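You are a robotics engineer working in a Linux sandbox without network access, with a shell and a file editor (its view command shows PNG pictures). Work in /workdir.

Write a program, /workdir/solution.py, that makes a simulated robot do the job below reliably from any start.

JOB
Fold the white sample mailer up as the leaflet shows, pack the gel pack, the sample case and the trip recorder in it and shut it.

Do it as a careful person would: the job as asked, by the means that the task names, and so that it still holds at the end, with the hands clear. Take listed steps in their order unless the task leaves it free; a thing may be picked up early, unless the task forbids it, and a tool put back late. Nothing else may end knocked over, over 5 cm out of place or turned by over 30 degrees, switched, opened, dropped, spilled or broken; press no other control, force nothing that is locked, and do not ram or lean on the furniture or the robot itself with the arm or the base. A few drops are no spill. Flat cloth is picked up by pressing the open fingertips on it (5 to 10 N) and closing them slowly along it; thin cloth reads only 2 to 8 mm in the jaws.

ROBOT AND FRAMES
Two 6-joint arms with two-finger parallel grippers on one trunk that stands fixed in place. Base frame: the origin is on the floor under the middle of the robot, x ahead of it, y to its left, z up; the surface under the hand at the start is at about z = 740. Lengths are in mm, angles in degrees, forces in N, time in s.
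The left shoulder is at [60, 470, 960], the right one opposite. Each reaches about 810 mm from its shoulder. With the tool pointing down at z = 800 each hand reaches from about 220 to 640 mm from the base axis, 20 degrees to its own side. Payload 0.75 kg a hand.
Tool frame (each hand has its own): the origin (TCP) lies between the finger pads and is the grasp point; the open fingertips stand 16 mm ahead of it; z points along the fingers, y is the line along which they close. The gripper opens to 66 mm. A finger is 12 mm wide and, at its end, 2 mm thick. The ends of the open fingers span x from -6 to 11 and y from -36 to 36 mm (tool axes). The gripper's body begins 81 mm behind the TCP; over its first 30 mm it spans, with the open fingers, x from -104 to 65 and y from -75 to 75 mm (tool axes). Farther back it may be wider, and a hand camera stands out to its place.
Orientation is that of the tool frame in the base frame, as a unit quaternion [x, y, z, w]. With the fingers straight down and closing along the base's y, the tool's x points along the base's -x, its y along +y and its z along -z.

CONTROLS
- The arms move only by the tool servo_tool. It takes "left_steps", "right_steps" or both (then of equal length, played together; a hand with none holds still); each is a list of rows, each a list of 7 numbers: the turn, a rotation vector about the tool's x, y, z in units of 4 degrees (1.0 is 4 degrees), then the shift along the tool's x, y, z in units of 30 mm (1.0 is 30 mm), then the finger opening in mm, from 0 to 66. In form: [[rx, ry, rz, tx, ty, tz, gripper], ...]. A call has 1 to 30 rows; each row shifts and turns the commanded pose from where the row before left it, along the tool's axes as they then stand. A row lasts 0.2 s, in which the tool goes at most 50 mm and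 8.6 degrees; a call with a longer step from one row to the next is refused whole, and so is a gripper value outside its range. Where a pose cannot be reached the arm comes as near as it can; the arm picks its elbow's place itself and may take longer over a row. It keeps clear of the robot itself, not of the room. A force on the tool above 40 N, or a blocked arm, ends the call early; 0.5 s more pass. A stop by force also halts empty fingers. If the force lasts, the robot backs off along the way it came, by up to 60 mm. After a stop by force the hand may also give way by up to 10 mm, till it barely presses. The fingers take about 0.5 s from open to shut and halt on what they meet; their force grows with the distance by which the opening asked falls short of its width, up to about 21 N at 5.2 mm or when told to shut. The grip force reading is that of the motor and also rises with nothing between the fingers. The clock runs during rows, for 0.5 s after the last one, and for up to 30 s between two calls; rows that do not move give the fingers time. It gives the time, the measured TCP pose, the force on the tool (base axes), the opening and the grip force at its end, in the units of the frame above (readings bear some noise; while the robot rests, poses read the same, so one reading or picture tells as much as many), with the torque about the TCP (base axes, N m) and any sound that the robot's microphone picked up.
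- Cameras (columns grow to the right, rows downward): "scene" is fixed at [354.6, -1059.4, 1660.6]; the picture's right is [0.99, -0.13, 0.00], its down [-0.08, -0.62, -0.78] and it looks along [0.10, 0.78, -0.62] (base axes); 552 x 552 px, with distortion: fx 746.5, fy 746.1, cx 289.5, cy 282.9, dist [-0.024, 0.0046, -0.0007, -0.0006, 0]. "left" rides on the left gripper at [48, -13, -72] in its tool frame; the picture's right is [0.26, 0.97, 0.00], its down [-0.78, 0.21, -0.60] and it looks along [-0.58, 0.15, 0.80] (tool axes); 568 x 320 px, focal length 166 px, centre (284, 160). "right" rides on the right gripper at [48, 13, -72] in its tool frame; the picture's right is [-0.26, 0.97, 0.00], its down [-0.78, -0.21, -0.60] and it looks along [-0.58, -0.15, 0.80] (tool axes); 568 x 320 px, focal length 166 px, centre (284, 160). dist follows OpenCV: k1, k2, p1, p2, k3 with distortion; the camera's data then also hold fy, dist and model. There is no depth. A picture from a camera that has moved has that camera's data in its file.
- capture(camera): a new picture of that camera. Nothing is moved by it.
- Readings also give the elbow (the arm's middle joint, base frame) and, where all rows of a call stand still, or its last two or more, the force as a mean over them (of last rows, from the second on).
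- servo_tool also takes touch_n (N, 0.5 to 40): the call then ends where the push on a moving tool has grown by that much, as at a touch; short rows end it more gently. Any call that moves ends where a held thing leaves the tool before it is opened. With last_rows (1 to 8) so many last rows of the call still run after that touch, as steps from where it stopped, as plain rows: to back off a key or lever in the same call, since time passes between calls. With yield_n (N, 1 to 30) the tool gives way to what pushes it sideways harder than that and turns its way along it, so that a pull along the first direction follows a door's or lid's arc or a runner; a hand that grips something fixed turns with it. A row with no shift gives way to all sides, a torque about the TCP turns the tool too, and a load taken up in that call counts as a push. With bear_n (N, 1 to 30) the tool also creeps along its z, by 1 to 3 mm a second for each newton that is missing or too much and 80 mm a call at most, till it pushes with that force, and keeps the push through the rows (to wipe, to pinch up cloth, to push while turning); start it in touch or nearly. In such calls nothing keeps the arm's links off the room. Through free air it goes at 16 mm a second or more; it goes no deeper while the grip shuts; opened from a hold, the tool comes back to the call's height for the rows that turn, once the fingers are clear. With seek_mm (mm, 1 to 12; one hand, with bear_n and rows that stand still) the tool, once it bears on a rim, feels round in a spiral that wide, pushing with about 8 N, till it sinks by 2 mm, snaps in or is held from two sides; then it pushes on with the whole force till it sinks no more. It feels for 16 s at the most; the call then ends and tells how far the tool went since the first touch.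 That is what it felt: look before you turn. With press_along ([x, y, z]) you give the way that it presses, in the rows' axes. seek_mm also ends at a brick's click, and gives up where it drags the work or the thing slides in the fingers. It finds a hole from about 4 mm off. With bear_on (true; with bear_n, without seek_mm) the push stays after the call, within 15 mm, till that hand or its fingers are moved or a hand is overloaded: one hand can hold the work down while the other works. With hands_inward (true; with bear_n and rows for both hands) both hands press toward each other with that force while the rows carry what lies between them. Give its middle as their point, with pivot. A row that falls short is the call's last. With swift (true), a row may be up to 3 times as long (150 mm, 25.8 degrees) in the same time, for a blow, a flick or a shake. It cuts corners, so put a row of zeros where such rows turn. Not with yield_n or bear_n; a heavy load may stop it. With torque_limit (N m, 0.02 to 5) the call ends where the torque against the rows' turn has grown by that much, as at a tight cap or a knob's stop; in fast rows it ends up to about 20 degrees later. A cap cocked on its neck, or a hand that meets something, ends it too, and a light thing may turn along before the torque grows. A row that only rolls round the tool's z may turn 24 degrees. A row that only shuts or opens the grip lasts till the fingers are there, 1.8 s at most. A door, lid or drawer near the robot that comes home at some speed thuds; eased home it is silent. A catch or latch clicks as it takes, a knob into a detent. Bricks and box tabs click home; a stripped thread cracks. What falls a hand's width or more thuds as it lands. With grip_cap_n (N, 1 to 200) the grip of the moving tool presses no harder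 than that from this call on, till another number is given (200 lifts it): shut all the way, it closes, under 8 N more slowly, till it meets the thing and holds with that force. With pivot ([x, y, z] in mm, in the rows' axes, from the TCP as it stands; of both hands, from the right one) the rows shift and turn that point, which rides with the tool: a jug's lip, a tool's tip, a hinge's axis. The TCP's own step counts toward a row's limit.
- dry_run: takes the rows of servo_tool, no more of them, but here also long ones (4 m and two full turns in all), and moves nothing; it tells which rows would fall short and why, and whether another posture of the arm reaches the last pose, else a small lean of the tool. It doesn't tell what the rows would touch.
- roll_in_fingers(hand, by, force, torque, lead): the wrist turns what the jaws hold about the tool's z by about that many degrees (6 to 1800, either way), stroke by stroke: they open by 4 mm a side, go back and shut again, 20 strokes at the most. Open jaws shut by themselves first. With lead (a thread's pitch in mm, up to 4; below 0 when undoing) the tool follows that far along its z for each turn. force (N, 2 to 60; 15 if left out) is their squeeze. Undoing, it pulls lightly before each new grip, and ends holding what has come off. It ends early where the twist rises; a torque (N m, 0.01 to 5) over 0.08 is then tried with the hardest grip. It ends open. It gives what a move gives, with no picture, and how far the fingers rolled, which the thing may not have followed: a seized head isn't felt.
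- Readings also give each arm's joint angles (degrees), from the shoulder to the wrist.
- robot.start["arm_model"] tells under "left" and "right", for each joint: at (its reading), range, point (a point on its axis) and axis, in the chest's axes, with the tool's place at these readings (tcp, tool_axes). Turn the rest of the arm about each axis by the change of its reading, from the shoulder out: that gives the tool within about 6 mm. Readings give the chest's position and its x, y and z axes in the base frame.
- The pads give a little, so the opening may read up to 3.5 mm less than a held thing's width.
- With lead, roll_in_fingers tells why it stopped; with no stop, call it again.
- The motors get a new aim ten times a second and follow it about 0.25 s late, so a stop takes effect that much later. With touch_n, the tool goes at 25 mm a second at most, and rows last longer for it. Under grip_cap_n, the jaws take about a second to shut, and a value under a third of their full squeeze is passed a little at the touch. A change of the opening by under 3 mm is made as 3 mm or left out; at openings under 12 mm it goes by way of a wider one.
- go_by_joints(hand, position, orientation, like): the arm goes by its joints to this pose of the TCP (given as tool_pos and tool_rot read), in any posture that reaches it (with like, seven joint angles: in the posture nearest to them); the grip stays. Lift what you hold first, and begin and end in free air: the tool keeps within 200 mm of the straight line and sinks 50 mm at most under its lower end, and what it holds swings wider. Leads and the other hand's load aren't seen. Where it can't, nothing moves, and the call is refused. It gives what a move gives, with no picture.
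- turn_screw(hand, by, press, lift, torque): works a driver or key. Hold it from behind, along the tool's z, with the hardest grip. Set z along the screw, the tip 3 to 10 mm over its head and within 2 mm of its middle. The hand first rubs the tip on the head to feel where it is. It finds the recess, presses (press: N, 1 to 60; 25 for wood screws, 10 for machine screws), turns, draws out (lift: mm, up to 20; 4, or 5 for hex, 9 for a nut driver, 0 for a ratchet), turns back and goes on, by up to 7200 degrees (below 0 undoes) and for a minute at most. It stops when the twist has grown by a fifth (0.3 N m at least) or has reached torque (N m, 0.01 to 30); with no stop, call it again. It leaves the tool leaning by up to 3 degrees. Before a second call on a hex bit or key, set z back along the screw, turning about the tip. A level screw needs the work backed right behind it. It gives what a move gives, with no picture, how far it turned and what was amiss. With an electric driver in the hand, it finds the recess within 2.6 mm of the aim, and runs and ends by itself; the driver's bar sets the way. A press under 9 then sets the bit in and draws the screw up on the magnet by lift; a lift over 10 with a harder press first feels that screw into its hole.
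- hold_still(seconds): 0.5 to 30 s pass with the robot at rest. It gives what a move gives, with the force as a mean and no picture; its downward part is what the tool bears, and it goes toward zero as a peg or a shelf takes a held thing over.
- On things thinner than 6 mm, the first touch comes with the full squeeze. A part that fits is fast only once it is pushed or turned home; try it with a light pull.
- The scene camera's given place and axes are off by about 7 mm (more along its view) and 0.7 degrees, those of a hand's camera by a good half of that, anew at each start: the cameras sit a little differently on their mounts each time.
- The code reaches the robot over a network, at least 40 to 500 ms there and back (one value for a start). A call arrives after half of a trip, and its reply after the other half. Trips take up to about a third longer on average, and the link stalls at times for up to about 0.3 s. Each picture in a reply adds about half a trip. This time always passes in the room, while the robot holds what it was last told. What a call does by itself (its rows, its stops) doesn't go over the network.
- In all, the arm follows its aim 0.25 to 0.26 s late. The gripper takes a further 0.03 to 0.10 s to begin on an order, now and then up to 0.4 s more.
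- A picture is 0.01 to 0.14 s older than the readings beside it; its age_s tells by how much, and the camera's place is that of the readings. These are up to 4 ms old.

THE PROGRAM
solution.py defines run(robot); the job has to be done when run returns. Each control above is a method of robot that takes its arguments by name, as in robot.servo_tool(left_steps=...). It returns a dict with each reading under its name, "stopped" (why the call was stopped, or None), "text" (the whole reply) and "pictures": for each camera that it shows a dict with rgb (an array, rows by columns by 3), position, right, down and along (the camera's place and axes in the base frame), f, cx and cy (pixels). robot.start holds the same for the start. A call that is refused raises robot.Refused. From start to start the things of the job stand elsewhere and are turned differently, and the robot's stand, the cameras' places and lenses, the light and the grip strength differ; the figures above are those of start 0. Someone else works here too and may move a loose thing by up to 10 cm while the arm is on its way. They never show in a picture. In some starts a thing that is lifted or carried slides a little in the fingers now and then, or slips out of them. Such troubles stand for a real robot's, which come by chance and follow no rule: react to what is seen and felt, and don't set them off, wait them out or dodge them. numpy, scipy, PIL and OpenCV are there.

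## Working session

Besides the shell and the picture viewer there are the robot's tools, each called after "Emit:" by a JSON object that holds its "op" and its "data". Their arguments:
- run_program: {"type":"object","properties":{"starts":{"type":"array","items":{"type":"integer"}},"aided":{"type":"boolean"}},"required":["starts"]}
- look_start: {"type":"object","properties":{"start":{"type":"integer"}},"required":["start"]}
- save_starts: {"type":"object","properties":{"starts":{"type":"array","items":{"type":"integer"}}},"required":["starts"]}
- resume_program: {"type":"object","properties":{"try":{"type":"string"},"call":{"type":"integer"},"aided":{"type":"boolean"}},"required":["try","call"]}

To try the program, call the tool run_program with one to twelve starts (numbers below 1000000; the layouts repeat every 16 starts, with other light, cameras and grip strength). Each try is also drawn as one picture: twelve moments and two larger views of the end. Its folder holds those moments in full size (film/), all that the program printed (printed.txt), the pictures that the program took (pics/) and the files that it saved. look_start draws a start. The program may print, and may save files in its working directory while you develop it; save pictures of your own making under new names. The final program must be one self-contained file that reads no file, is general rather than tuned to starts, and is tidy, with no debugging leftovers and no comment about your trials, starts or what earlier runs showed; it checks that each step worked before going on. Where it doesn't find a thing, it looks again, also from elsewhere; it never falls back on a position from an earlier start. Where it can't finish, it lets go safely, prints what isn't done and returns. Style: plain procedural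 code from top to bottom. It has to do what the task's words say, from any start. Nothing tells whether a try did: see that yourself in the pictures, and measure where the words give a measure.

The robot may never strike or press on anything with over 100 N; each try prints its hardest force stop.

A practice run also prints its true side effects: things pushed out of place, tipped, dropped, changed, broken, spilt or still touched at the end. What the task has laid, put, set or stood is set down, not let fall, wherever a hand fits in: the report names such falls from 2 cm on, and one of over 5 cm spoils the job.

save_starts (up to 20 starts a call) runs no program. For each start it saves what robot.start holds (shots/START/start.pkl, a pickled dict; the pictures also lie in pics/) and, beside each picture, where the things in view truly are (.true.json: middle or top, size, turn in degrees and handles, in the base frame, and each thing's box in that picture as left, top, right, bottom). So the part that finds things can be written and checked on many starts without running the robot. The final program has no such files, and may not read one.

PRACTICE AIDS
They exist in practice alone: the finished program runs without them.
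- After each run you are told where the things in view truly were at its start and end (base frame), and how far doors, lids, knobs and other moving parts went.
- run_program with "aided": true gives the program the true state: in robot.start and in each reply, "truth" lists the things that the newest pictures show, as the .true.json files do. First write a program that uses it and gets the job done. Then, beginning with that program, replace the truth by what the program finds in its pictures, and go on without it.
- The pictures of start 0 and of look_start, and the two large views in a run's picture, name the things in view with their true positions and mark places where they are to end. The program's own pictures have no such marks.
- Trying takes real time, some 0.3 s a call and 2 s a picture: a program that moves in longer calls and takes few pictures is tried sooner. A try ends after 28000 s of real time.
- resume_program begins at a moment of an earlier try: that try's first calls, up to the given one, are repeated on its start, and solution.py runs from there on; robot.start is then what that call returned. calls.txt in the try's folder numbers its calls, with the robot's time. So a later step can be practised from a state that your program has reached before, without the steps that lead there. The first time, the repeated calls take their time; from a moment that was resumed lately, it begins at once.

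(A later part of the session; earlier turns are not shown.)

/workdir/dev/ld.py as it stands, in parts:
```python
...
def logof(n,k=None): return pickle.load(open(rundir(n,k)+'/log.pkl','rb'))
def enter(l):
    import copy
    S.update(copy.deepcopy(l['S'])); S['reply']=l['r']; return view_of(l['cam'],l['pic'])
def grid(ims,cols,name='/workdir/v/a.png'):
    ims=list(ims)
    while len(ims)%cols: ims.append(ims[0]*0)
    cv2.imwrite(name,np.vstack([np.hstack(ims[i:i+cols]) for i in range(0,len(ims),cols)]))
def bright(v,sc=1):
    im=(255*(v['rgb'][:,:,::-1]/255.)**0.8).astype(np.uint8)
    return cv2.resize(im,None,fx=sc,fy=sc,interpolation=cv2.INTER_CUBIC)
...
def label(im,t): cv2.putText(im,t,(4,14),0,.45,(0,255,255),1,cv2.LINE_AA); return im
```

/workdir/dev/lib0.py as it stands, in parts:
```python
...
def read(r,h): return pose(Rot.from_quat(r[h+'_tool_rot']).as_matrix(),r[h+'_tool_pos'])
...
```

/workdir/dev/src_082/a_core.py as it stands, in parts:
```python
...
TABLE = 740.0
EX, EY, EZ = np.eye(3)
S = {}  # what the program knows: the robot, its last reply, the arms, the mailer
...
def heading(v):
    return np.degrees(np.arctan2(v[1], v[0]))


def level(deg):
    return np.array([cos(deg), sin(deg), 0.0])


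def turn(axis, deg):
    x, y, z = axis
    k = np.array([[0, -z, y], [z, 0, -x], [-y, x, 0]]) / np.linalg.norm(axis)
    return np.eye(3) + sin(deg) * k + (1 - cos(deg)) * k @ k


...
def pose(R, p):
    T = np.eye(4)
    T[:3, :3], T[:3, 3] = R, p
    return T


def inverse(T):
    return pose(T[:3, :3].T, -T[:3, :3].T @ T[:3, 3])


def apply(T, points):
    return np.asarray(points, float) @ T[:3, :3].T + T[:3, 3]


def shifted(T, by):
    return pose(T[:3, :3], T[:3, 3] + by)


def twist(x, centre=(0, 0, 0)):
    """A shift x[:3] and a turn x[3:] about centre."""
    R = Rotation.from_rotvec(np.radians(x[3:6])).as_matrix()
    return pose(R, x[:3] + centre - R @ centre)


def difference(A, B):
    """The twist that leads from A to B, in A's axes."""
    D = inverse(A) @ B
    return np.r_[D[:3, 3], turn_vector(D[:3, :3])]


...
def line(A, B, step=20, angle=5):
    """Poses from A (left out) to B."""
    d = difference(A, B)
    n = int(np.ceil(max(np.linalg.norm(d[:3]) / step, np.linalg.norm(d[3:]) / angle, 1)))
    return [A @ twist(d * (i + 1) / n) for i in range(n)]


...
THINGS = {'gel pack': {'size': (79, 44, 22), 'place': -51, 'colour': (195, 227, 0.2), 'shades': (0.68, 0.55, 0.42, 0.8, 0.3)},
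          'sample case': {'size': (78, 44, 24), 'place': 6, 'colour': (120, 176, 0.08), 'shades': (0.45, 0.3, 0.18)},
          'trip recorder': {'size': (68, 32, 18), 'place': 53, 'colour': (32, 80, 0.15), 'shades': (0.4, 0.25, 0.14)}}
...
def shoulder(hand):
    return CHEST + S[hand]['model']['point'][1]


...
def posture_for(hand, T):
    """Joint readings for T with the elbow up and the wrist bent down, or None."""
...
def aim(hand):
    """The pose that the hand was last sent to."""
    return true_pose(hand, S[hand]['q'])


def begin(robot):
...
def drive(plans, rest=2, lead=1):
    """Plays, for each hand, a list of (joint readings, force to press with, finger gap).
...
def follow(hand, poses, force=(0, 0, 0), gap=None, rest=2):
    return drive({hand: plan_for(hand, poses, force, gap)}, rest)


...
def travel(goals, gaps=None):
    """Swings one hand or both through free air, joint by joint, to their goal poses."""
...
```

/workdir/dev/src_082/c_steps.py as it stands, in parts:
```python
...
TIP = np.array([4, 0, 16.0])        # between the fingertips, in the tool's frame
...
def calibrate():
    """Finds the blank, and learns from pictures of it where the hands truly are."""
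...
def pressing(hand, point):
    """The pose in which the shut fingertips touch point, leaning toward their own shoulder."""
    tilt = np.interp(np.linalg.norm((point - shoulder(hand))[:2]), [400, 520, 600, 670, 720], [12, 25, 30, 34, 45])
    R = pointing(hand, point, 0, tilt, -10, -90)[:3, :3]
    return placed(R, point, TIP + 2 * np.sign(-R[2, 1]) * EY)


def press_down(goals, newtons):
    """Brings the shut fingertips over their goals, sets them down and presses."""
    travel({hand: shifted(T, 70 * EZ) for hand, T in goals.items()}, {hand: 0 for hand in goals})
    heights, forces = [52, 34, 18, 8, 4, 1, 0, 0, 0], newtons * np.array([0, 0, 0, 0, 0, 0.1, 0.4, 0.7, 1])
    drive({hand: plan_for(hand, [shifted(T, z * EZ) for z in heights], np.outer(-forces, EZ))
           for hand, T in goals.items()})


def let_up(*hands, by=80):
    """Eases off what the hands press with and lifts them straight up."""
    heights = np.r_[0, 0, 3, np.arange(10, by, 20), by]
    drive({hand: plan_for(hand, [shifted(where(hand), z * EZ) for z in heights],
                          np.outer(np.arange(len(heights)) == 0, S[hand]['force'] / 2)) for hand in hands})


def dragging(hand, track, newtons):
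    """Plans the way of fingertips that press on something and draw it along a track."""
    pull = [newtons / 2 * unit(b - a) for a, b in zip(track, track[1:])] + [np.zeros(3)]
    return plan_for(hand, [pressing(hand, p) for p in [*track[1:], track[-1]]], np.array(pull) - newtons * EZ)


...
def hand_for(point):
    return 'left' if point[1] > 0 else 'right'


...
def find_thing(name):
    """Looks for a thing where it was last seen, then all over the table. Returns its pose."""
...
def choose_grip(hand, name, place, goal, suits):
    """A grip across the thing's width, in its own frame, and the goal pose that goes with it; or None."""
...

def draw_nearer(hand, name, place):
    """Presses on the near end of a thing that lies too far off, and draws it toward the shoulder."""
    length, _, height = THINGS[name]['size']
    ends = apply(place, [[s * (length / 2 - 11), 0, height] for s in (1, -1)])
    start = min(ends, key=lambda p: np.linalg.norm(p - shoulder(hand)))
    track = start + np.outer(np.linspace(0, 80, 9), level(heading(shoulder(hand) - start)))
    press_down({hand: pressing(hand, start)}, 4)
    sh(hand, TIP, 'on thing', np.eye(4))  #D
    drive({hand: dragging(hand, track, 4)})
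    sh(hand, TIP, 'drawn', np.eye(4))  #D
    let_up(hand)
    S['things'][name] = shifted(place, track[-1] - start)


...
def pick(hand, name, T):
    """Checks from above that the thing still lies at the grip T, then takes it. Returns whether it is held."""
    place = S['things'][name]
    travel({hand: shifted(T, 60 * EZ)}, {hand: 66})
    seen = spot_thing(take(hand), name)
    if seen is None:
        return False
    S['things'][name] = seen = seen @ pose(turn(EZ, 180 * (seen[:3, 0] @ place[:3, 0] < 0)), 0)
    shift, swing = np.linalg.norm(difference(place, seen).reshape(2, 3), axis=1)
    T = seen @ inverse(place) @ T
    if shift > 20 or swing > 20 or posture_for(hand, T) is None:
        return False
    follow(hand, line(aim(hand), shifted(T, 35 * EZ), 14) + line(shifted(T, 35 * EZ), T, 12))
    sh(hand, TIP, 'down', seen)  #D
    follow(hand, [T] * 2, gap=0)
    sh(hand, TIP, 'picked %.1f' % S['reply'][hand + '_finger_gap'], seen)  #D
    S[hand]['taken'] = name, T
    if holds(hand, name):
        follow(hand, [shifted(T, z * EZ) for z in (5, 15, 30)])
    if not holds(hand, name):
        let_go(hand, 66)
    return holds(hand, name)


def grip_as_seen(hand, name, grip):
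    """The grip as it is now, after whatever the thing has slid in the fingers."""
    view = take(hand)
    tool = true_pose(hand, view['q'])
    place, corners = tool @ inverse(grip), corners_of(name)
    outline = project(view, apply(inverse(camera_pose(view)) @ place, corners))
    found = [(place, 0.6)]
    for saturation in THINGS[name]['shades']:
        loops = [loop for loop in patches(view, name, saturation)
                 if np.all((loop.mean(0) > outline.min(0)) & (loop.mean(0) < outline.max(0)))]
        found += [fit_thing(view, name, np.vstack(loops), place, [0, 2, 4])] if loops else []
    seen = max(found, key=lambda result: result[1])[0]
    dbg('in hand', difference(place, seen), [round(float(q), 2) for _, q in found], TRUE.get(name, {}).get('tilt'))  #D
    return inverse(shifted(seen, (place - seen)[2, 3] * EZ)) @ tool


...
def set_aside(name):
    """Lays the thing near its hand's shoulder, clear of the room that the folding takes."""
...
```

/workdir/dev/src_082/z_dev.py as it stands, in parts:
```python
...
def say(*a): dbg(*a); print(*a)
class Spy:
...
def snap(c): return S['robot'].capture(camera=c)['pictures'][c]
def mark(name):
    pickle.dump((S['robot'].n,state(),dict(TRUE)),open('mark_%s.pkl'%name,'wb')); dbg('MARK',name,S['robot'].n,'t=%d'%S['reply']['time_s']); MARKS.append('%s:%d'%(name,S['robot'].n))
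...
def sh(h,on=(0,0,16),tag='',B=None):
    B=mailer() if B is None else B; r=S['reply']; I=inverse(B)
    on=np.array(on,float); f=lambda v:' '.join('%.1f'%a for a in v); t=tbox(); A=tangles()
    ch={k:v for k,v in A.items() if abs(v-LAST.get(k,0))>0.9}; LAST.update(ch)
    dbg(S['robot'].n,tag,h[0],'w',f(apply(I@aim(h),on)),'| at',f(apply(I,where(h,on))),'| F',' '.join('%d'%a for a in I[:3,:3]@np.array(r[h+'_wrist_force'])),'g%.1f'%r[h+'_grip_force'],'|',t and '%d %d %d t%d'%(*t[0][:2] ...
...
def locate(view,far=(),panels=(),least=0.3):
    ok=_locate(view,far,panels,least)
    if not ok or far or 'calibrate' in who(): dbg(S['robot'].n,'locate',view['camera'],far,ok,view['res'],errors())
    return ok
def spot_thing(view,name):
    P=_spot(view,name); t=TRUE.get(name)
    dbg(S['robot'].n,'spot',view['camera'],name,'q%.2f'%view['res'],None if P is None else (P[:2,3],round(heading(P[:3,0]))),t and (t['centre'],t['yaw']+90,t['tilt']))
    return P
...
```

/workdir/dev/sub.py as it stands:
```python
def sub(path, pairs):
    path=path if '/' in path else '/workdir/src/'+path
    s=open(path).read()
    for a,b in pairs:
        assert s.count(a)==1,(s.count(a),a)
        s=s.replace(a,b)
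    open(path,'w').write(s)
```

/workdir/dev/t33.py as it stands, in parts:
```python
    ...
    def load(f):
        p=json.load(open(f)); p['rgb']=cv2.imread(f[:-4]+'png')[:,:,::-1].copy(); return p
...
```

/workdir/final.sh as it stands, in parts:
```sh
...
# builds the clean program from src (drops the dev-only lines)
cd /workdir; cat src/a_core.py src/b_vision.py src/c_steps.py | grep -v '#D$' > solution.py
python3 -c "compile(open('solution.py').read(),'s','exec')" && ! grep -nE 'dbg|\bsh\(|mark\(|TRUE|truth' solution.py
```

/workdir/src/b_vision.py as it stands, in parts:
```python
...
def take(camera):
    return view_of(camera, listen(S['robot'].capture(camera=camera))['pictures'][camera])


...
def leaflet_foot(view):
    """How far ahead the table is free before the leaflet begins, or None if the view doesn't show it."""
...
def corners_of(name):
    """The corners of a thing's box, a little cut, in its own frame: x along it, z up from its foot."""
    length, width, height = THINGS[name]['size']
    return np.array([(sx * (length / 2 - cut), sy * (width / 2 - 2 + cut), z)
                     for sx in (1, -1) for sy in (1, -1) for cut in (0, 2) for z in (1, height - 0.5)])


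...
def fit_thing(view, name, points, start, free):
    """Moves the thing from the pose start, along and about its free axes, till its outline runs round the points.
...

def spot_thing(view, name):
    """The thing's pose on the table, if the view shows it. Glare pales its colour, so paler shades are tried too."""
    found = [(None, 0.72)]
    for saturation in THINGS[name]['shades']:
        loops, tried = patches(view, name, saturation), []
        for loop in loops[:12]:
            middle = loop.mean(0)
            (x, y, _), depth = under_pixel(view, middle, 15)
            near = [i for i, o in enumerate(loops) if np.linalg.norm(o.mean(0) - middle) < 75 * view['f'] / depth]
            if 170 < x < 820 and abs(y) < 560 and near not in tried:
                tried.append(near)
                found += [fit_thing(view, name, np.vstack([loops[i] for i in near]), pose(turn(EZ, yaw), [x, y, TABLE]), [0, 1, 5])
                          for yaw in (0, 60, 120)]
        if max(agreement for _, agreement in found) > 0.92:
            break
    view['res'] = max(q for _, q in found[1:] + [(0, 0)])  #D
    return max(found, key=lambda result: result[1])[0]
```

```bash
cd /workdir && python3 - <<'EOF'
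exec(open('dev/sub.py').read())
sub('b_vision.py',[('''    """The thing's pose on the table, if the view shows it. Glare pales its colour, so paler shades are tried too."""
    found = [(None, 0.72)]
''','''    """The thing's pose on the table, if the view shows it: flat, or on a long edge where that fits clearly better.

    Glare pales its colour, so paler shades are tried too.
    """
    _, width, height = THINGS[name]['size']
    found, rolled = [(None, 0.72)], pose(turn(EX, 90), [0, height / 2, width / 2])
    view['both'] = [0, 0]  #D
'''),
('''                found += [fit_thing(view, name, np.vstack([loops[i] for i in near]), pose(turn(EZ, yaw), [x, y, TABLE]), [0, 1, 5])
                          for yaw in (0, 60, 120)]
''','''                for yaw in (0, 60, 120):
                    points, flat = np.vstack([loops[i] for i in near]), pose(turn(EZ, yaw), [x, y, TABLE])
                    place, agreement = fit_thing(view, name, points, flat @ rolled, [0, 2, 4])
                    found += [fit_thing(view, name, points, flat, [0, 1, 5]), (place, agreement - 0.12)]
                    view['both'] = np.maximum(view['both'], [found[-2][1], agreement])  #D
''')])
sub('c_steps.py',[('''def draw_nearer(hand, name, place):
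    """Presses on the near end of a thing that lies too far off, and draws it toward the shoulder."""
    length, _, height = THINGS[name]['size']
    ends = apply(place, [[s * (length / 2 - 11), 0, height] for s in (1, -1)])
    start = min(ends, key=lambda p: np.linalg.norm(p - shoulder(hand)))
    track = start + np.outer(np.linspace(0, 80, 9), level(heading(shoulder(hand) - start)))
    press_down({hand: pressing(hand, start)}, 4)
    sh(hand, TIP, 'on thing', np.eye(4))  #D
    drive({hand: dragging(hand, track, 4)})
    sh(hand, TIP, 'drawn', np.eye(4))  #D
    let_up(hand)
    S['things'][name] = shifted(place, track[-1] - start)
''','''def look_again(hand, name, T):
    """Brings the open hand over T and looks at the thing. Returns what corrects T, or None if it lies otherwise now."""
    place = S['things'][name]
    travel({hand: shifted(T, 60 * EZ)}, {hand: 66})
    seen = spot_thing(take(hand), name)
    if seen is None:
        return None
    if seen[:3, 0] @ place[:3, 0] < 0:
        seen = seen @ twist(np.r_[0, 0, 0, 180 * seen[2, :3]], corners_of(name).mean(0))
    S['things'][name] = seen
    shift, swing = np.linalg.norm(difference(place, seen).reshape(2, 3), axis=1)
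    return seen @ inverse(place) if shift < 20 and swing < 20 else None


def stroke_thing(hand, name, spot, shift, newtons):
    """Presses on this spot of the thing, if that is still in its place, and draws it along."""
    correction = look_again(hand, name, pressing(hand, spot))
    if correction is not None:
        track = apply(correction, spot) + np.outer(np.linspace(0, 1, 9), shift)
        press_down({hand: pressing(hand, track[0])}, newtons)
        sh(hand, TIP, 'on thing', np.eye(4))  #D
        drive({hand: dragging(hand, track, newtons)})
        sh(hand, TIP, 'drawn', np.eye(4))  #D
        let_up(hand)
        S['things'][name] = shifted(S['things'][name], shift)


def draw_nearer(hand, name, place):
    """Draws a thing that lies too far off toward the shoulder, pressing well behind its leading edge."""
    length, width, height = THINGS[name]['size']
    way = level(heading(shoulder(hand) - place[:3, 3]))
    stroke_thing(hand, name, apply(place, way @ place[:3, :3] * [length / 2 - 20, -width / 8, 0] + height * EZ), 80 * way, 4)


def lay_flat(hand, name, place):
    """Tips a thing that stands on a long edge over, away from the shoulder."""
    _, width, height = THINGS[name]['size']
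    way = place[:3, 2] * np.sign(place[:3, 2] @ (place[:3, 3] - shoulder(hand)))
    stroke_thing(hand, name, apply(place, [0, width / 2, height / 2]), 0.8 * width * way, 3)


def on_edge(place):
    return place[2, 2] < 0.5
'''),
('''    place = S['things'][name]
    travel({hand: shifted(T, 60 * EZ)}, {hand: 66})
    seen = spot_thing(take(hand), name)
    if seen is None:
        return False
    S['things'][name] = seen = seen @ pose(turn(EZ, 180 * (seen[:3, 0] @ place[:3, 0] < 0)), 0)
    shift, swing = np.linalg.norm(difference(place, seen).reshape(2, 3), axis=1)
    T = seen @ inverse(place) @ T
    if shift > 20 or swing > 20 or posture_for(hand, T) is None:
        return False
    follow(hand, line(aim(hand), shifted(T, 35 * EZ), 14) + line(shifted(T, 35 * EZ), T, 12))
    sh(hand, TIP, 'down', seen)  #D
    follow(hand, [T] * 2, gap=0)
    sh(hand, TIP, 'picked %.1f' % S['reply'][hand + '_finger_gap'], seen)  #D
''','''    correction = look_again(hand, name, T)
    if correction is None or posture_for(hand, correction @ T) is None:
        return False
    T = correction @ T
    follow(hand, line(aim(hand), shifted(T, 35 * EZ), 14) + line(shifted(T, 35 * EZ), T, 12))
    sh(hand, TIP, 'down', S['things'][name])  #D
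    follow(hand, [T] * 2, gap=0)
    sh(hand, TIP, 'picked %.1f' % S['reply'][hand + '_finger_gap'], S['things'][name])  #D
''')])
EOF
grep -n "def set_aside" -A26 src/c_steps.py; grep -n "def pack" -A34 src/c_steps.py; grep -n "def find_thing" -A16 src/c_steps.py
```

```text
950:def set_aside(name):
951-    """Lays the thing near its hand's shoulder, clear of the room that the folding takes."""
952-    for _ in range(8):
953-        place = find_thing(name)
954-        hand, others = hand_for(place[:3, 3]), [T for n, T in S['things'].items() if n != name and T is not None]
955-        spots = [np.array([x, SIDE[hand] * 445, TABLE]) for x in (380, 480, 575)]
956-        spots = [p for p in spots if all(np.linalg.norm(p - T[:3, 3]) > 90 for T in others)] or spots
957-        goal = pose(turn(EZ, 90), min(spots, key=lambda p: np.linalg.norm(p - place[:3, 3])))
958-        if np.linalg.norm(goal[:3, 3] - place[:3, 3]) < 30:
959-            return
960-        choice = choose_grip(hand, name, place, goal, lambda T: True)
961-        if choice is None:
962-            draw_nearer(hand, name, place)
963-        elif pick(hand, name, place @ choice[0]):
964-            grip, goal = choice
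965-            move(hand, shifted(aim(hand), 10 * EZ))
966-            travel({hand: shifted(goal @ grip, 40 * EZ)})
967-            if holds(hand, name):
968-                put(hand, name, goal @ grip_as_seen(hand, name, grip))
969-                S['things'][name] = goal
970-    raise Trouble(f'the {name} does not get out of the way')
971-
972-
973-def clear_table():
974-    view = take('scene')
975-    S['room'] = leaflet_foot(view) or leaflet_foot(look_at(np.array([600, 0, TABLE]))) or S['room']
976-    dbg('room', S['room'])  #D
998:def pack(name):
999-    length = THINGS[name]['size'][0]
1000-    for _ in range(6):
1001-        place = find_thing(name)
1002-        if lies_inside(name, place):
1003-            return
1004-        hand = hand_for(place[:3, 3])
1005-        survey(hand, target=[0, 0, 0], distance=250, tilt=15)
1006-        goal = mailer() @ pose(turn(EZ, 90), [THINGS[name]['place'], 45 - length / 2, CARD])
1007-        choice = choose_grip(hand, name, place, goal, clears_lid)
1008-        if choice is None:
1009-            draw_nearer(hand, name, place)
1010-        elif pick(hand, name, place @ choice[0]):
1011-            grip, goal = choice
1012-            T = goal @ grip
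1013-            over = shifted(T, 58 * EZ)
1014-            if hand == 'left':
1015-                way = level(heading(T[:3, 3] - shoulder(hand)))
1016-                over = pose(turn(np.cross(way, EZ), 12) @ T[:3, :3], T[:3, 3] + 185 * EZ)
1017-            move(hand, shifted(aim(hand), (over[2, 3] - aim(hand)[2, 3]) * EZ), step=30)
1018-            travel({hand: over})
1019-            move(hand, shifted(T, 55 * EZ), step=25)
1020-            if holds(hand, name):
1021-                put(hand, name, goal @ grip_as_seen(hand, name, grip))
1022-                S['things'][name] = goal
1023-            seen = spot_thing(take(hand), name)
1024-            move(hand, over, step=30)
1025-            if seen is not None and lies_inside(name, seen):
1026-                return
1027-    raise Trouble(f'the {name} does not get into the mailer')
1028-
1029-
1030-# ---------------------------------------------------------------- the job
1031-
1032-CROSSWISE = pose(np.eye(3), [420, -45, TABLE])      # the front wall for the right hand, the lid for the left
819:def find_thing(name):
820-    """Looks for a thing where it was last seen, then all over the table. Returns its pose."""
821-    stances = [(400, 300, 25, 0), (330, 300, 5, 150), (570, 300, 25, 0), (330, 300, 5, -150), (430, 60, 25, 0), (330, 400, 25, 0)]
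822-    looks = [(np.array([x, SIDE[hand] * y, TABLE]), 250, tilt, 0, roll) for x, y, tilt, roll in stances for hand in HANDS]
823-    if S['things'][name] is not None:
824-        last = S['things'][name][:3, 3]
825-        looks = [(last, 190), (last, 220, 40, -30)] + sorted(looks, key=lambda look: np.linalg.norm(look[0] - last))
826-    for look in looks:
827-        place = spot_thing(look_at(*look), name)
828-        if place is not None:
829-            S['things'][name] = place
830-            return place
831-    raise Trouble(f'the {name} is not to be seen')
832-
833-
834-def reaches(hand, T):
835-    """Whether the hand comes to T and over it, with some room to spare."""
```

```bash
cd /workdir && python3 - <<'EOF'
exec(open('dev/sub.py').read())
sub('c_steps.py',[('''        if np.linalg.norm(goal[:3, 3] - place[:3, 3]) < 30:
            return
        choice = choose_grip(hand, name, place, goal, lambda T: True)
        if choice is None:
            draw_nearer(hand, name, place)
        elif pick(hand, name, place @ choice[0]):
            grip, goal = choice
''','''        if np.linalg.norm(goal[:3, 3] - place[:3, 3]) < 30:
            return
        choice = take_up(hand, name, goal, lambda T: True)
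        if choice is not None:
            grip, goal = choice
'''),
('''        choice = choose_grip(hand, name, place, goal, clears_lid)
        if choice is None:
            draw_nearer(hand, name, place)
        elif pick(hand, name, place @ choice[0]):
            grip, goal = choice
''','''        choice = take_up(hand, name, goal, clears_lid)
        if choice is not None:
            grip, goal = choice
'''),
('''def on_edge(place):
    return place[2, 2] < 0.5
''',''),
('''def grip_as_seen(''','''def take_up(hand, name, goal, suits):
    """Picks the thing up and returns the grip and its goal; or else makes it easier to take, and returns None."""
    place = S['things'][name]
    if place[2, 2] < 0.5:
        return lay_flat(hand, name, place)
    choice = choose_grip(hand, name, place, goal, suits)
    if choice is None:
        return draw_nearer(hand, name, place)
    return choice if pick(hand, name, place @ choice[0]) else None


def grip_as_seen('''),
('''    for _ in range(6):
        place = find_thing(name)
        if lies_inside''','''    for _ in range(8):
        place = find_thing(name)
        if lies_inside''')])
EOF
sed -i 's/^    if not ok or far/    if not ok or far/; s/view\[.res.\],None if P is None else (P\[:2,3\],round(heading(P\[:3,0\])))/view["res"],"both %.2f %.2f"%tuple(view["both"]),None if P is None else (P[:2,3],round(heading(P[:3,0])),"EDGE"*bool(P[2,2]<.5))/' src/z_dev.py; grep -n "'spot'" src/z_dev.py; sed -n '/^def lay_flat/,/^def holds/p' src/c_steps.py
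cat > dev/t55.py <<'EOF'
exec(open('/workdir/dev/ld.py').read())
import sys
from multiprocessing import Pool
def job(d):
    out=[]
    L=pickle.load(open(d+'/log.pkl','rb'))
    for l in L:
        if not any(k in l['tag'] for k in('look_at','pick','pack','clear_table','find_thing')): continue
        v=enter(l)
        for name in THINGS:
            t={t['name']:t for t in l['truth'] or []}.get(name)
            P=_spot(v,name)
            out.append((d[-12:],l['n'],l['tag'],name,None if P is None else ('edge' if P[2,2]<.5 else 'flat'),*v['both'],t and t['tilt'], t and P is not None and np.linalg.norm(apply(P,corners_of(name).mean(0))[:2]-t['centre'][:2])))
    return out
if __name__=='__main__':
    ds=[d for n in (79,) for d in sorted(glob.glob('/workdir/runs/%03d_start*'%n))]
    with Pool(os.cpu_count()) as p: R=sum(p.map(job,ds),[])
    print(len(R),'views;',sum(r[4]=='flat' for r in R),'flat',sum(r[4]=='edge' for r in R),'edge')
    for r in R:
        if r[4]=='edge' or r[6]>r[5]+0.05 and r[6]>0.7: print(*['%.2f'%a if isinstance(a,float) else a for a in r])
EOF
nproc; time python3 dev/t55.py
```

```text
85:    dbg(S['robot'].n,'spot',view['camera'],name,'q%.2f'%view["res"],"both %.2f %.2f"%tuple(view["both"]),None if P is None else (P[:2,3],round(heading(P[:3,0])),"EDGE"*bool(P[2,2]<.5)),t and (t['centre'],t['yaw']+90,t['tilt']))
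def lay_flat(hand, name, place):
    """Tips a thing that stands on a long edge over, away from the shoulder."""
    _, width, height = THINGS[name]['size']
    way = place[:3, 2] * np.sign(place[:3, 2] @ (place[:3, 3] - shoulder(hand)))
    stroke_thing(hand, name, apply(place, [0, width / 2, height / 2]), 0.8 * width * way, 3)




def holds(hand, name):
2
1383 views; 464 flat 11 edge
079_start100 52 grip_as_seen<set_aside<clear_table gel pack edge 0.53 0.94 0 278.04
079_start100 350 survey<survey<look_at_lid gel pack edge 0.47 0.87 0 361.95
079_start100 380 survey<survey<pack trip recorder None 0.62 0.80 0 False
079_start100 390 grip_as_seen<pack<attempt gel pack flat 0.80 0.88 0 168.65
079_start101 337 survey<survey<look_at_lid trip recorder None 0.60 0.80 0 False
079_start101 340 survey<survey<look_at_lid trip recorder None 0.56 0.73 0 False
079_start101 383 pick<pack<attempt trip recorder edge 0.74 0.89 0 885.12
079_start101 396 pack<attempt<run gel pack flat 0.83 0.89 0 2.00
079_start112 64 pick<set_aside<clear_table trip recorder None 0.56 0.79 0 False
079_start112 386 pack<attempt<run gel pack edge 0.72 0.91 0 3.48
079_start130 321 survey<survey<look_at_lid trip recorder None 0.45 0.75 0 False
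079_start130 402 pack<attempt<run gel pack edge 0.63 0.91 0 2.70
079_start130 425 look_at<find_thing<pack gel pack None 0.59 0.80 0 False
079_start131 390 grip_as_seen<pack<attempt gel pack None 0.49 0.83 0 False
079_start131 398 look_at<find_thing<pack trip recorder flat 0.94 1.00 0 1.37
079_start133 411 look_at<find_thing<pack trip recorder flat 0.84 0.91 0 3.60
079_start136 352 survey<survey<pack gel pack None 0.67 0.76 0 False
079_start136 371 look_at<find_thing<pack trip recorder None 0.57 0.75 0 False
079_start136 388 pack<attempt<run gel pack edge 0.75 1.00 0 10.48
079_start138 330 survey<survey<look_at_lid gel pack None 0.31 0.71 0 False
079_start138 426 grip_as_seen<pack<attempt gel pack None 0.54 0.79 0 False
079_start138 451 pack<attempt<run gel pack flat 0.74 0.80 0 107.35
079_start139 329 survey<survey<look_at_lid gel pack None 0.70 0.78 0 False
079_start139 338 survey<survey<pack gel pack None 0.53 0.70 0 False
079_start139 361 pick<pack<attempt gel pack None 0.45 0.72 0 False
079_start139 374 pack<attempt<run gel pack edge 0.62 0.92 0 2.43
079_start140 73 look_at<find_thing<set_aside trip recorder flat 0.92 1.00 0 1.59
079_start140 403 grip_as_seen<pack<attempt gel pack edge 0.47 0.90 0 3.48
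079_start140 408 pack<attempt<run gel pack edge 0.70 1.00 0 5.79
079_start140 415 pick<pack<attempt gel pack None 0.52 0.74 0 False
079_start140 423 grip_as_seen<pack<attempt gel pack None 0.52 0.71 0 False
079_start143 28 look_at<find_thing<set_aside gel pack None 0.50 0.71 0 False
079_start143 399 pack<attempt<run gel pack edge 0.71 0.89 0 6.07
s/079_start9 326 survey<survey<look_at_lid gel pack None 0.33 0.84 0 False
s/079_start9 386 pick<pack<attempt trip recorder flat 0.77 0.84 0 6.34
s/079_start9 408 pick<pack<attempt gel pack None 0.39 0.74 0 False
s/079_start9 416 grip_as_seen<pack<attempt gel pack edge 0.68 0.87 0 110.51
real	5m42.859s
user	10m51.983s
sys	0m1.749s
```

```bash
cd /workdir && python3 - <<'EOF'
exec(open('dev/sub.py').read())
sub('b_vision.py',[('''def spot_thing(view, name):
    """The thing's pose on the table, if the view shows it: flat, or on a long edge where that fits clearly better.

    Glare pales its colour, so paler shades are tried too.
    """
''','''def spot_thing(view, name, or_on_edge=False):
    """The thing's pose on the table, if the view shows it lying flat; or on a long edge, where that fits clearly better.

    Glare pales its colour, so paler shades are tried too.
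    """
'''),
('''                    place, agreement = fit_thing(view, name, points, flat @ rolled, [0, 2, 4])
                    found += [fit_thing(view, name, points, flat, [0, 1, 5]), (place, agreement - 0.12)]
                    view['both'] = np.maximum(view['both'], [found[-2][1], agreement])  #D
''','''                    found.append(fit_thing(view, name, points, flat, [0, 1, 5]))
                    view['both'][0] = max(view['both'][0], found[-1][1])  #D
                    if or_on_edge:
                        place, agreement = fit_thing(view, name, points, flat @ rolled, [0, 2, 4])
                        found.append((place, agreement - 0.12))
                        view['both'][1] = max(view['both'][1], agreement)  #D
''')])
sub('c_steps.py',[('''    seen = spot_thing(take(hand), name)
    if seen is None:
        return None
    if seen[:3, 0]''','''    seen = spot_thing(take(hand), name, or_on_edge=True)
    if seen is None:
        return None
    if seen[:3, 0]'''),
('''    if place[2, 2] < 0.5:
        return lay_flat(hand, name, place)
    choice = choose_grip(hand, name, place, goal, suits)
    if choice is None:
        return draw_nearer(hand, name, place)
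    return choice if pick(hand, name, place @ choice[0]) else None
''','''    choice = choose_grip(hand, name, place, goal, suits)
    if choice is None:
        draw_nearer(hand, name, place)
    elif pick(hand, name, place @ choice[0]):
        return choice
    if S['things'][name][2, 2] < 0.5:
        lay_flat(hand, name, S['things'][name])
    return None
'''),
('''0.8 * width * way, 3)




''','''0.8 * width * way, 3)


''')])
sub('z_dev.py',[('''def spot_thing(view,name):
    P=_spot(view,name)''','''def spot_thing(view,name,**kw):
    P=_spot(view,name,**kw)''')])
EOF
cat > src/e.py <<'EOF'
def tp(name):
    t=TRUE[name]; return pose(turn(EZ,t['yaw']+90),t['centre'])
def tip_up(name):
    """dev: stand the thing on its edge by pressing on its leading edge"""
    for off in (3,1.5,5,0):
        place=find_thing(name); hand=hand_for(place[:3,3]); t=TRUE[name]
        if t['tilt']>20: return
        L,W,H=THINGS[name]['size']; P=tp(name)
        d=P[:3,1]*np.sign(P[:3,1]@(shoulder(hand)-P[:3,3]))
        start=P[:3,3]+d*(W/2-off)+H/2*EZ
        track = start + np.outer(np.linspace(0, 70, 8), d)
        press_down({hand: pressing(hand, start)}, 4)
        drive({hand: dragging(hand, track, 4)}); let_up(hand); snap(hand)
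        S['things'][name]=shifted(place,d*30)
        say(S['robot'].n,'tip_up',name,off,TRUE[name]['centre'],TRUE[name]['tilt'])
        if TRUE[name]['tilt']>20: return
def main(robot):
    begin(Spy(robot)); calibrate()
    view = take('scene')
    S['room'] = leaflet_foot(view) or 600
    for name in THINGS: S['things'][name] = spot_thing(view, name)
    for name in THINGS: find_thing(name)
    for name in sorted(THINGS, key=lambda name: -abs(S['things'][name][1, 3])):
        tip_up(name); mark('up_'+name[:3])
        try: set_aside(name)
        except Trouble as e: say('TROUBLE',e)
        say(S['robot'].n,'after',name,TRUE[name]['centre'],TRUE[name]['tilt'])
EOF
./mk.sh
```

```text
(no output)
```

Emit:
{"op": "run_program", "data": {"starts": [153,144,152], "aided": true}}

```text
start 153: the program ran to its end; ended at 135 s after 52 calls; force stops 0; side effects: trip recorder is still touched; picture: runs/086_start153/film.png
truly, at the start (base frame, mm): white sample mailer middle [446.0, 132.0, 741.0], turned 178.0 degrees; gel pack middle [332.0, 322.0, 751.0], turned 46.0 degrees; white sample mailer inside top [446.0, 130.0, 743.0], turned 178.0 degrees; sample case middle [635.0, -225.0, 752.0], turned -142.0 degrees; trip recorder middle [462.0, -342.0, 749.0], turned 3.0 degrees; white sample mailer wall top middle [450.0, 235.0, 741.0], turned to -0.0 degrees (shut 90.0, open 0.0); white sample mailer inner wall middle [451.0, 260.0, 741.0], turned to 0.0 degrees (shut 90.0, open 0.0); white sample mailer front wall middle [449.0, 210.0, 741.0], turned to -0.0 degrees (shut 90.0, open 0.0); white sample mailer right lid wing middle [337.0, -17.0, 741.0], turned to 0.0 degrees (shut 90.0, open 0.0); white sample mailer lid flap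 middle [437.0, -88.0, 741.0], turned to 0.0 degrees (shut 90.0, open 0.0); white sample mailer right front ear middle [336.0, 217.0, 741.0], turned to -0.0 degrees (shut 90.0, open 0.0); white sample mailer lid middle [440.0, -19.0, 741.0], turned to -0.0 degrees (shut 90.0, open 0.0); white sample mailer left front ear middle [562.0, 208.0, 741.0], turned to -0.0 degrees (shut 90.0, open 0.0); white sample mailer right side middle [333.0, 137.0, 741.0], turned to 0.0 degrees (shut 90.0, open 0.0); white sample mailer right back ear middle [330.0, 59.0, 741.0], turned to 0.0 degrees (shut 90.0, open 0.0); white sample mailer left side middle [559.0, 127.0, 741.0], turned to 0.0 degrees (shut 90.0, open 0.0)
truly, at the end (base frame, mm): white sample mailer middle [446.0, 132.0, 741.0], turned 178.0 degrees; gel pack middle [332.0, 322.0, 751.0], turned 46.0 degrees; white sample mailer inside top [446.0, 130.0, 743.0], turned 178.0 degrees; sample case middle [635.0, -225.0, 752.0], turned -142.0 degrees; trip recorder middle [333.0, -347.0, 749.0], turned 10.0 degrees; white sample mailer right front ear middle [336.0, 217.0, 741.0], turned to -0.0 degrees (shut 90.0, open 0.0); white sample mailer inner wall middle [451.0, 260.0, 741.0], turned to 0.0 degrees (shut 90.0, open 0.0); white sample mailer wall top middle [450.0, 235.0, 741.0], turned to -0.0 degrees (shut 90.0, open 0.0); white sample mailer front wall middle [449.0, 210.0, 741.0], turned to -0.0 degrees (shut 90.0, open 0.0); white sample mailer right side middle [333.0, 137.0, 741.0], turned to 0.0 degrees (shut 90.0, open 0.0); white sample mailer lid flap middle [437.0, -88.0, 741.0], turned to 0.0 degrees (shut 90.0, open 0.0); white sample mailer right back ear middle [330.0, 59.0, 741.0], turned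 to 0.0 degrees (shut 90.0, open 0.0); white sample mailer left front ear middle [562.0, 208.0, 741.0], turned to -0.0 degrees (shut 90.0, open 0.0); white sample mailer back wall middle [443.0, 54.0, 741.0], turned to -0.0 degrees (shut 90.0, open 0.0); white sample mailer left side middle [559.0, 127.0, 741.0], turned to 0.0 degrees (shut 90.0, open 0.0); white sample mailer right lid wing middle [337.0, -17.0, 741.0], turned to 0.0 degrees (shut 90.0, open 0.0)
truly, parts that move: white sample mailer wall top turns from 90 (shut) to 0 (open) degrees: -0 at the start, -0 to -0 on the way, -0 at the end; white sample mailer inner wall turns from 90 (shut) to 0 (open) degrees: 0 at the start, 0 to 0 on the way, 0 at the end; white sample mailer front wall turns from 90 (shut) to 0 (open) degrees: -0 at the start, -0 to -0 on the way, -0 at the end; white sample mailer right lid wing turns from 90 (shut) to 0 (open) degrees: 0 at the start, 0 to 0 on the way, 0 at the end; white sample mailer lid flap turns from 90 (shut) to 0 (open) degrees: 0 at the start, 0 to 0 on the way, 0 at the end; white sample mailer right front ear turns from 90 (shut) to 0 (open) degrees: -0 at the start, -0 to -0 on the way, -0 at the end; white sample mailer lid turns from 90 (shut) to 0 (open) degrees: -0 at the start, -0 to -0 on the way, -0 at the end; white sample mailer left front ear turns from 90 (shut) to 0 (open) degrees: -0 at the start, -0 to -0 on the way, -0 at the end
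34 tip_up trip recorder 3 [396.0, -342.0, 749.0] 0
41 tip_up trip recorder 1.5 [396.0, -342.0, 749.0] 0
48 tip_up trip recorder 5 [332.0, -347.0, 749.0] 0
EXC Trouble('the right hand does not reach [ 288. -359.  774.]') [('tip_up', 2137), ('dragging', 1006), ('plan_for', 388)]

start 144: the program ran to its end; ended at 202 s after 79 calls; force stops 0; side effects: trip recorder on the floor; picture: runs/086_start144/film.png
truly, at the start (base frame, mm): white sample mailer middle [473.0, -108.0, 741.0], turned 6.0 degrees; gel pack middle [532.0, 361.0, 751.0], turned 54.0 degrees; white sample mailer inside top [473.0, -106.0, 743.0], turned 6.0 degrees; sample case middle [680.0, -340.0, 752.0], turned 163.0 degrees; trip recorder middle [451.0, -367.0, 749.0], turned -35.0 degrees; white sample mailer inner wall middle [487.0, -234.0, 741.0], turned to 0.0 degrees (shut 90.0, open 0.0); white sample mailer left lid wing middle [355.0, 34.0, 741.0], turned to 0.0 degrees (shut 90.0, open 0.0); white sample mailer wall top middle [484.0, -210.0, 741.0], turned to -0.0 degrees (shut 90.0, open 0.0); white sample mailer left back ear middle [353.0, -42.0, 741.0], turned to 0.0 degrees (shut 90.0, open 0.0); white sample mailer left front ear middle [370.0, -199.0, 741.0], turned to -0.0 degrees (shut 90.0, open 0.0); white sample mailer front wall middle [482.0, -185.0, 741.0], turned to -0.0 degrees (shut 90.0, open 0.0); white sample mailer lid middle [457.0, 43.0, 741.0], turned to -0.0 degrees (shut 90.0, open 0.0); white sample mailer lid flap middle [450.0, 111.0, 741.0], turned to 0.0 degrees (shut 90.0, open 0.0); white sample mailer left side middle [361.0, -120.0, 741.0], turned to 0.0 degrees (shut 90.0, open 0.0); white sample mailer back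 wall middle [465.0, -30.0, 741.0], turned to -0.0 degrees (shut 90.0, open 0.0); white sample mailer right front ear middle [594.0, -176.0, 741.0], turned to -0.0 degrees (shut 90.0, open 0.0)
truly, at the end (base frame, mm): white sample mailer middle [473.0, -108.0, 741.0], turned 6.0 degrees; gel pack middle [532.0, 361.0, 751.0], turned 54.0 degrees; white sample mailer inside top [473.0, -106.0, 743.0], turned 6.0 degrees; sample case middle [680.0, -340.0, 752.0], turned 163.0 degrees; trip recorder middle [221.0, -383.0, 9.0], turned 34.0 degrees; white sample mailer left front ear middle [370.0, -199.0, 741.0], turned to -0.0 degrees (shut 90.0, open 0.0); white sample mailer inner wall middle [487.0, -234.0, 741.0], turned to 0.0 degrees (shut 90.0, open 0.0); white sample mailer wall top middle [484.0, -210.0, 741.0], turned to -0.0 degrees (shut 90.0, open 0.0); white sample mailer front wall middle [482.0, -185.0, 741.0], turned to -0.0 degrees (shut 90.0, open 0.0); white sample mailer left side middle [361.0, -120.0, 741.0], turned to 0.0 degrees (shut 90.0, open 0.0); white sample mailer left back ear middle [353.0, -42.0, 741.0], turned to 0.0 degrees (shut 90.0, open 0.0); white sample mailer right front ear middle [594.0, -176.0, 741.0], turned to -0.0 degrees (shut 90.0, open 0.0); white sample mailer back wall middle [465.0, -30.0, 741.0], turned to -0.0 degrees (shut 90.0, open 0.0); white sample mailer right side middle [586.0, -96.0, 741.0], turned to 0.0 degrees (shut 90.0, open 0.0); white sample mailer left lid wing middle [355.0, 34.0, 741.0], turned to 0.0 degrees (shut 90.0, open 0.0); white sample mailer lid middle [457.0, 43.0, 741.0], turned to -0.0 degrees (shut 90.0, open 0.0)
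truly, parts that move: white sample mailer inner wall turns from 90 (shut) to 0 (open) degrees: 0 at the start, 0 to 0 on the way, 0 at the end; white sample mailer left lid wing turns from 90 (shut) to 0 (open) degrees: 0 at the start, 0 to 0 on the way, 0 at the end; white sample mailer wall top turns from 90 (shut) to 0 (open) degrees: -0 at the start, -0 to -0 on the way, -0 at the end; white sample mailer left back ear turns from 90 (shut) to 0 (open) degrees: 0 at the start, 0 to 0 on the way, 0 at the end; white sample mailer left front ear turns from 90 (shut) to 0 (open) degrees: -0 at the start, -0 to -0 on the way, -0 at the end; white sample mailer front wall turns from 90 (shut) to 0 (open) degrees: -0 at the start, -0 to -0 on the way, -0 at the end; white sample mailer lid turns from 90 (shut) to 0 (open) degrees: -0 at the start, -0 to -0 on the way, -0 at the end; white sample mailer lid flap turns from 90 (shut) to 0 (open) degrees: 0 at the start, 0 to 0 on the way, 0 at the end
34 tip_up trip recorder 3 [395.0, -324.0, 749.0] 0
41 tip_up trip recorder 1.5 [334.0, -292.0, 749.0] 0
46 HEARD 'thud' tip_up
48 tip_up trip recorder 5 [221.0, -383.0, 9.0] 0
EXC Trouble('the trip recorder is not to be seen') [('tip_up', 2130), ('find_thing', 1727)]

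start 152: the program ran to its end; ended at 470 s after 201 calls; force stops 0; side effects: none; picture: runs/086_start152/film.png
truly, at the start (base frame, mm): white sample mailer middle [425.0, -4.0, 741.0], turned -177.0 degrees; gel pack middle [634.0, 300.0, 751.0], turned -144.0 degrees; white sample mailer inside top [425.0, -6.0, 743.0], turned -177.0 degrees; sample case middle [555.0, -348.0, 752.0], turned 13.0 degrees; trip recorder middle [647.0, -151.0, 749.0], turned -116.0 degrees; white sample mailer right front ear middle [308.0, 71.0, 741.0], turned to -0.0 degrees (shut 90.0, open 0.0); white sample mailer wall top middle [420.0, 99.0, 741.0], turned to -0.0 degrees (shut 90.0, open 0.0); white sample mailer inner wall middle [419.0, 123.0, 741.0], turned to 0.0 degrees (shut 90.0, open 0.0); white sample mailer front wall middle [421.0, 74.0, 741.0], turned to -0.0 degrees (shut 90.0, open 0.0); white sample mailer right side middle [312.0, -10.0, 741.0], turned to 0.0 degrees (shut 90.0, open 0.0); white sample mailer right lid wing middle [329.0, -163.0, 741.0], turned to 0.0 degrees (shut 90.0, open 0.0); white sample mailer lid flap middle [435.0, -224.0, 741.0], turned to 0.0 degrees (shut 90.0, open 0.0); white sample mailer lid middle [432.0, -155.0, 741.0], turned to -0.0 degrees (shut 90.0, open 0.0); white sample mailer right back ear middle [315.0, -87.0, 741.0], turned to 0.0 degrees (shut 90.0, open 0.0); white sample mailer left front ear middle [534.0, 81.0, 741.0], turned to -0.0 degrees (shut 90.0, open 0.0); white sample mailer back wall middle [428.0, -83.0, 741.0], turned to -0.0 degrees (shut 90.0, open 0.0)
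truly, at the end (base frame, mm): white sample mailer middle [425.0, -4.0, 741.0], turned -177.0 degrees; gel pack middle [474.0, 444.0, 751.0], turned -179.0 degrees; white sample mailer inside top [425.0, -6.0, 743.0], turned -177.0 degrees; sample case middle [572.0, -444.0, 752.0], turned 0.0 degrees; trip recorder middle [478.0, -443.0, 749.0], turned 180.0 degrees; white sample mailer inner wall middle [419.0, 123.0, 741.0], turned to 0.0 degrees (shut 90.0, open 0.0); white sample mailer lid flap middle [435.0, -224.0, 741.0], turned to 0.0 degrees (shut 90.0, open 0.0); white sample mailer wall top middle [420.0, 99.0, 741.0], turned to -0.0 degrees (shut 90.0, open 0.0); white sample mailer right front ear middle [308.0, 71.0, 741.0], turned to -0.0 degrees (shut 90.0, open 0.0); white sample mailer front wall middle [421.0, 74.0, 741.0], turned to -0.0 degrees (shut 90.0, open 0.0); white sample mailer lid middle [432.0, -155.0, 741.0], turned to -0.0 degrees (shut 90.0, open 0.0); white sample mailer left front ear middle [534.0, 81.0, 741.0], turned to -0.0 degrees (shut 90.0, open 0.0); white sample mailer right side middle [312.0, -10.0, 741.0], turned to 0.0 degrees (shut 90.0, open 0.0); white sample mailer left lid wing middle [534.0, -153.0, 741.0], turned to 0.0 degrees (shut 90.0, open 0.0); white sample mailer back wall middle [428.0, -83.0, 741.0], turned to -0.0 degrees (shut 90.0, open 0.0); white sample mailer right back ear middle [315.0, -87.0, 741.0], turned to 0.0 degrees (shut 90.0, open 0.0)
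truly, parts that move: white sample mailer right front ear turns from 90 (shut) to 0 (open) degrees: -0 at the start, -0 to -0 on the way, -0 at the end; white sample mailer wall top turns from 90 (shut) to 0 (open) degrees: -0 at the start, -0 to -0 on the way, -0 at the end; white sample mailer inner wall turns from 90 (shut) to 0 (open) degrees: 0 at the start, 0 to 0 on the way, 0 at the end; white sample mailer front wall turns from 90 (shut) to 0 (open) degrees: -0 at the start, -0 to -0 on the way, -0 at the end; white sample mailer right side turns from 90 (shut) to 0 (open) degrees: 0 at the start, 0 to 0 on the way, 0 at the end; white sample mailer right lid wing turns from 90 (shut) to 0 (open) degrees: 0 at the start, 0 to 0 on the way, 0 at the end; white sample mailer lid flap turns from 90 (shut) to 0 (open) degrees: 0 at the start, 0 to 0 on the way, 0 at the end; white sample mailer lid turns from 90 (shut) to 0 (open) degrees: -0 at the start, -0 to -0 on the way, -0 at the end
34 tip_up sample case 3 [553.0, -349.0, 752.0] 0
41 tip_up sample case 1.5 [543.0, -351.0, 752.0] 0
48 tip_up sample case 5 [541.0, -351.0, 752.0] 0
55 tip_up sample case 0 [541.0, -351.0, 752.0] 0
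71 after sample case [572.0, -444.0, 752.0] 0
79 tip_up gel pack 3 [580.0, 255.0, 751.0] 0
86 tip_up gel pack 1.5 [561.0, 244.0, 751.0] 0
93 tip_up gel pack 5 [503.0, 207.0, 751.0] 0
100 tip_up gel pack 0 [503.0, 207.0, 751.0] 0
117 after gel pack [474.0, 444.0, 751.0] 0
125 tip_up trip recorder 3 [619.0, -211.0, 749.0] 0
132 tip_up trip recorder 1.5 [606.0, -235.0, 756.0] 90
201 after trip recorder [478.0, -443.0, 749.0] 0
up_sam:55 up_gel:100 up_tri:132
```

```bash
cd /workdir && awk '$1>=125' runs/086_start152/dbg.txt | cut -c1-200; python3 - <<'EOF'
exec(open('/workdir/dev/ld.py').read())
L=[l for l in logof(86,152) if l['n']>131]
grid([label(bright(l['pic']),'%d %s'%(l['n'],l['tag'][:30])) for l in L[:12]],3)
EOF
```

```text
MARK up_sam 55 t=138
in hand [ 1.1  0.  -1.1  0.   0.2 -0. ] [0.6, 1.0, 1.0, 1.0] 0
MARK up_gel 100 t=236
in hand [ 0.2  0.  -3.5 -0.  -5.4  0. ] [0.6, 0.78, 0.79, 0.63, 0.78, 0.36] 1
125 tip_up trip recorder 3 [619.0, -211.0, 749.0] 0
127 spot right trip recorder q0.99 both 0.99 0.00 (array([ 625.4, -212.6]), -29, '') ([619.0, -211.0, 749.0], -30.0, 0)
132 tip_up trip recorder 1.5 [606.0, -235.0, 756.0] 90
MARK up_tri 132 t=305
134 spot right trip recorder q0.59 both 0.59 0.00 None ([606.0, -235.0, 756.0], -31.0, 90)
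136 spot right trip recorder q0.91 both 0.91 0.00 (array([ 616.7, -226.8]), 148, '') ([606.0, -235.0, 756.0], -31.0, 90)
138 spot right trip recorder q0.88 both 0.31 1.00 (array([ 606. , -243.6]), 148, 'EDGE') ([606.0, -235.0, 756.0], -31.0, 90)
141 spot right trip recorder q0.88 both 0.46 1.00 (array([ 615.8, -228.7]), -32, 'EDGE') ([606.0, -235.0, 756.0], -31.0, 90)
143 on thing r w 612.2 -235.8 773.0 | at 612.6 -236.3 773.9 | F -5 -1 1 g21.9 | 425 -4 -177 t0 
144 drawn r w 625.8 -214.1 773.0 | at 626.0 -213.8 773.5 | F 4 2 1 g21.6 | 425 -4 -177 t0 
147 spot right trip recorder q0.64 both 0.64 0.00 None ([619.0, -213.0, 756.0], 60.0, 90)
149 spot right trip recorder q0.91 both 0.91 0.00 (array([ 630.8, -204.7]), 148, '') ([619.0, -213.0, 756.0], 60.0, 90)
151 spot right trip recorder q0.88 both 0.57 1.00 (array([ 628.3, -206. ]), -30, 'EDGE') ([619.0, -213.0, 756.0], 60.0, 90)
153 spot right trip recorder q0.88 both 0.86 1.00 (array([ 619.3, -222.1]), 150, 'EDGE') ([619.0, -213.0, 756.0], 60.0, 90)
155 on thing r w 625.2 -213.4 773.0 | at 623.7 -213.2 773.7 | F -1 0 2 g20.4 | 425 -4 -177 t0 
156 drawn r w 637.9 -191.2 773.1 | at 635.7 -191.1 768.5 | F 3 0 0 g20.9 | 425 -4 -177 t0 
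159 spot right trip recorder q0.56 both 0.56 0.00 None ([617.0, -215.0, 756.0], -29.0, 90)
161 spot right trip recorder q0.94 both 0.94 0.00 (array([ 628.4, -208.1]), -26, '') ([617.0, -215.0, 756.0], -29.0, 90)
163 spot right trip recorder q0.88 both 0.36 1.00 (array([ 627.2, -208. ]), -30, 'EDGE') ([617.0, -215.0, 756.0], -29.0, 90)
166 spot right trip recorder q0.93 both 0.93 1.00 (array([ 528.1, -183.8]), 39, '') ([617.0, -215.0, 756.0], -29.0, 90)
168 spot right trip recorder q0.74 both 0.74 0.00 (array([ 633.5, -213.4]), -22, '') ([617.0, -215.0, 756.0], -29.0, 90)
170 spot right trip recorder q0.88 both 0.41 1.00 (array([ 627.1, -207.6]), -29, 'EDGE') ([617.0, -215.0, 756.0], -29.0, 90)
173 spot right trip recorder q0.88 both 0.87 1.00 (array([ 617.3, -224.1]), 150, 'EDGE') ([617.0, -215.0, 756.0], -29.0, 90)
175 on thing r w 623.5 -214.9 773.0 | at 622.2 -214.7 774.0 | F -9 -3 0 g21.7 | 425 -4 -177 t0 
176 drawn r w 635.8 -192.5 773.1 | at 634.5 -193.6 769.0 | F 7 2 0 g21.8 | 425 -4 -177 t0 
179 spot right trip recorder q0.96 both 0.96 0.00 (array([ 627.1, -206.3]), 141, '') ([621.0, -205.0, 749.0], -36.0, 0)
181 spot right trip recorder q1.00 both 1.00 0.24 (array([ 625.8, -206.7]), -36, '') ([621.0, -205.0, 749.0], -36.0, 0)
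183 on thing r w 624.3 -199.1 759.0 | at 623.5 -197.9 759.2 | F -1 0 2 g21.7 | 425 -4 -177 t0 
184 drawn r w 551.8 -232.8 758.9 | at 551.8 -231.7 759.6 | F -2 0 0 g21.6 | 425 -4 -177 t0 
187 spot right trip recorder q0.99 both 0.99 0.00 (array([ 555.1, -239.2]), 142, '') ([549.0, -239.0, 749.0], -36.0, 0)
189 spot right trip recorder q1.00 both 1.00 0.22 (array([ 553.2, -239.5]), -37, '') ([549.0, -239.0, 749.0], -36.0, 0)
190 down r w 0.0 0.0 7.0 | at -1.1 -1.2 9.9 | F 5 9 1 g0.2 | 425 -4 -177 t0 
191 picked 31.0 r w 0.0 0.0 7.0 | at -1.3 -1.4 10.0 | F 1 3 0 g27.5 | 425 -4 -177 t0 
in hand [ 1.6  0.  -6.   0.   0.2  0. ] [0.6, 1.0, 1.0, 1.0] 1
197 put r w -31.2 442.6 7.0 | at -31.4 440.5 10.8 | F 3 0 3 g27.8 | 425 -4 -177 t0 
201 spot right trip recorder q0.99 both 0.99 0.00 (array([ 482.9, -443.7]), 88, '') ([478.0, -443.0, 749.0], 270.0, 0)
201 after trip recorder [478.0, -443.0, 749.0] 0
```

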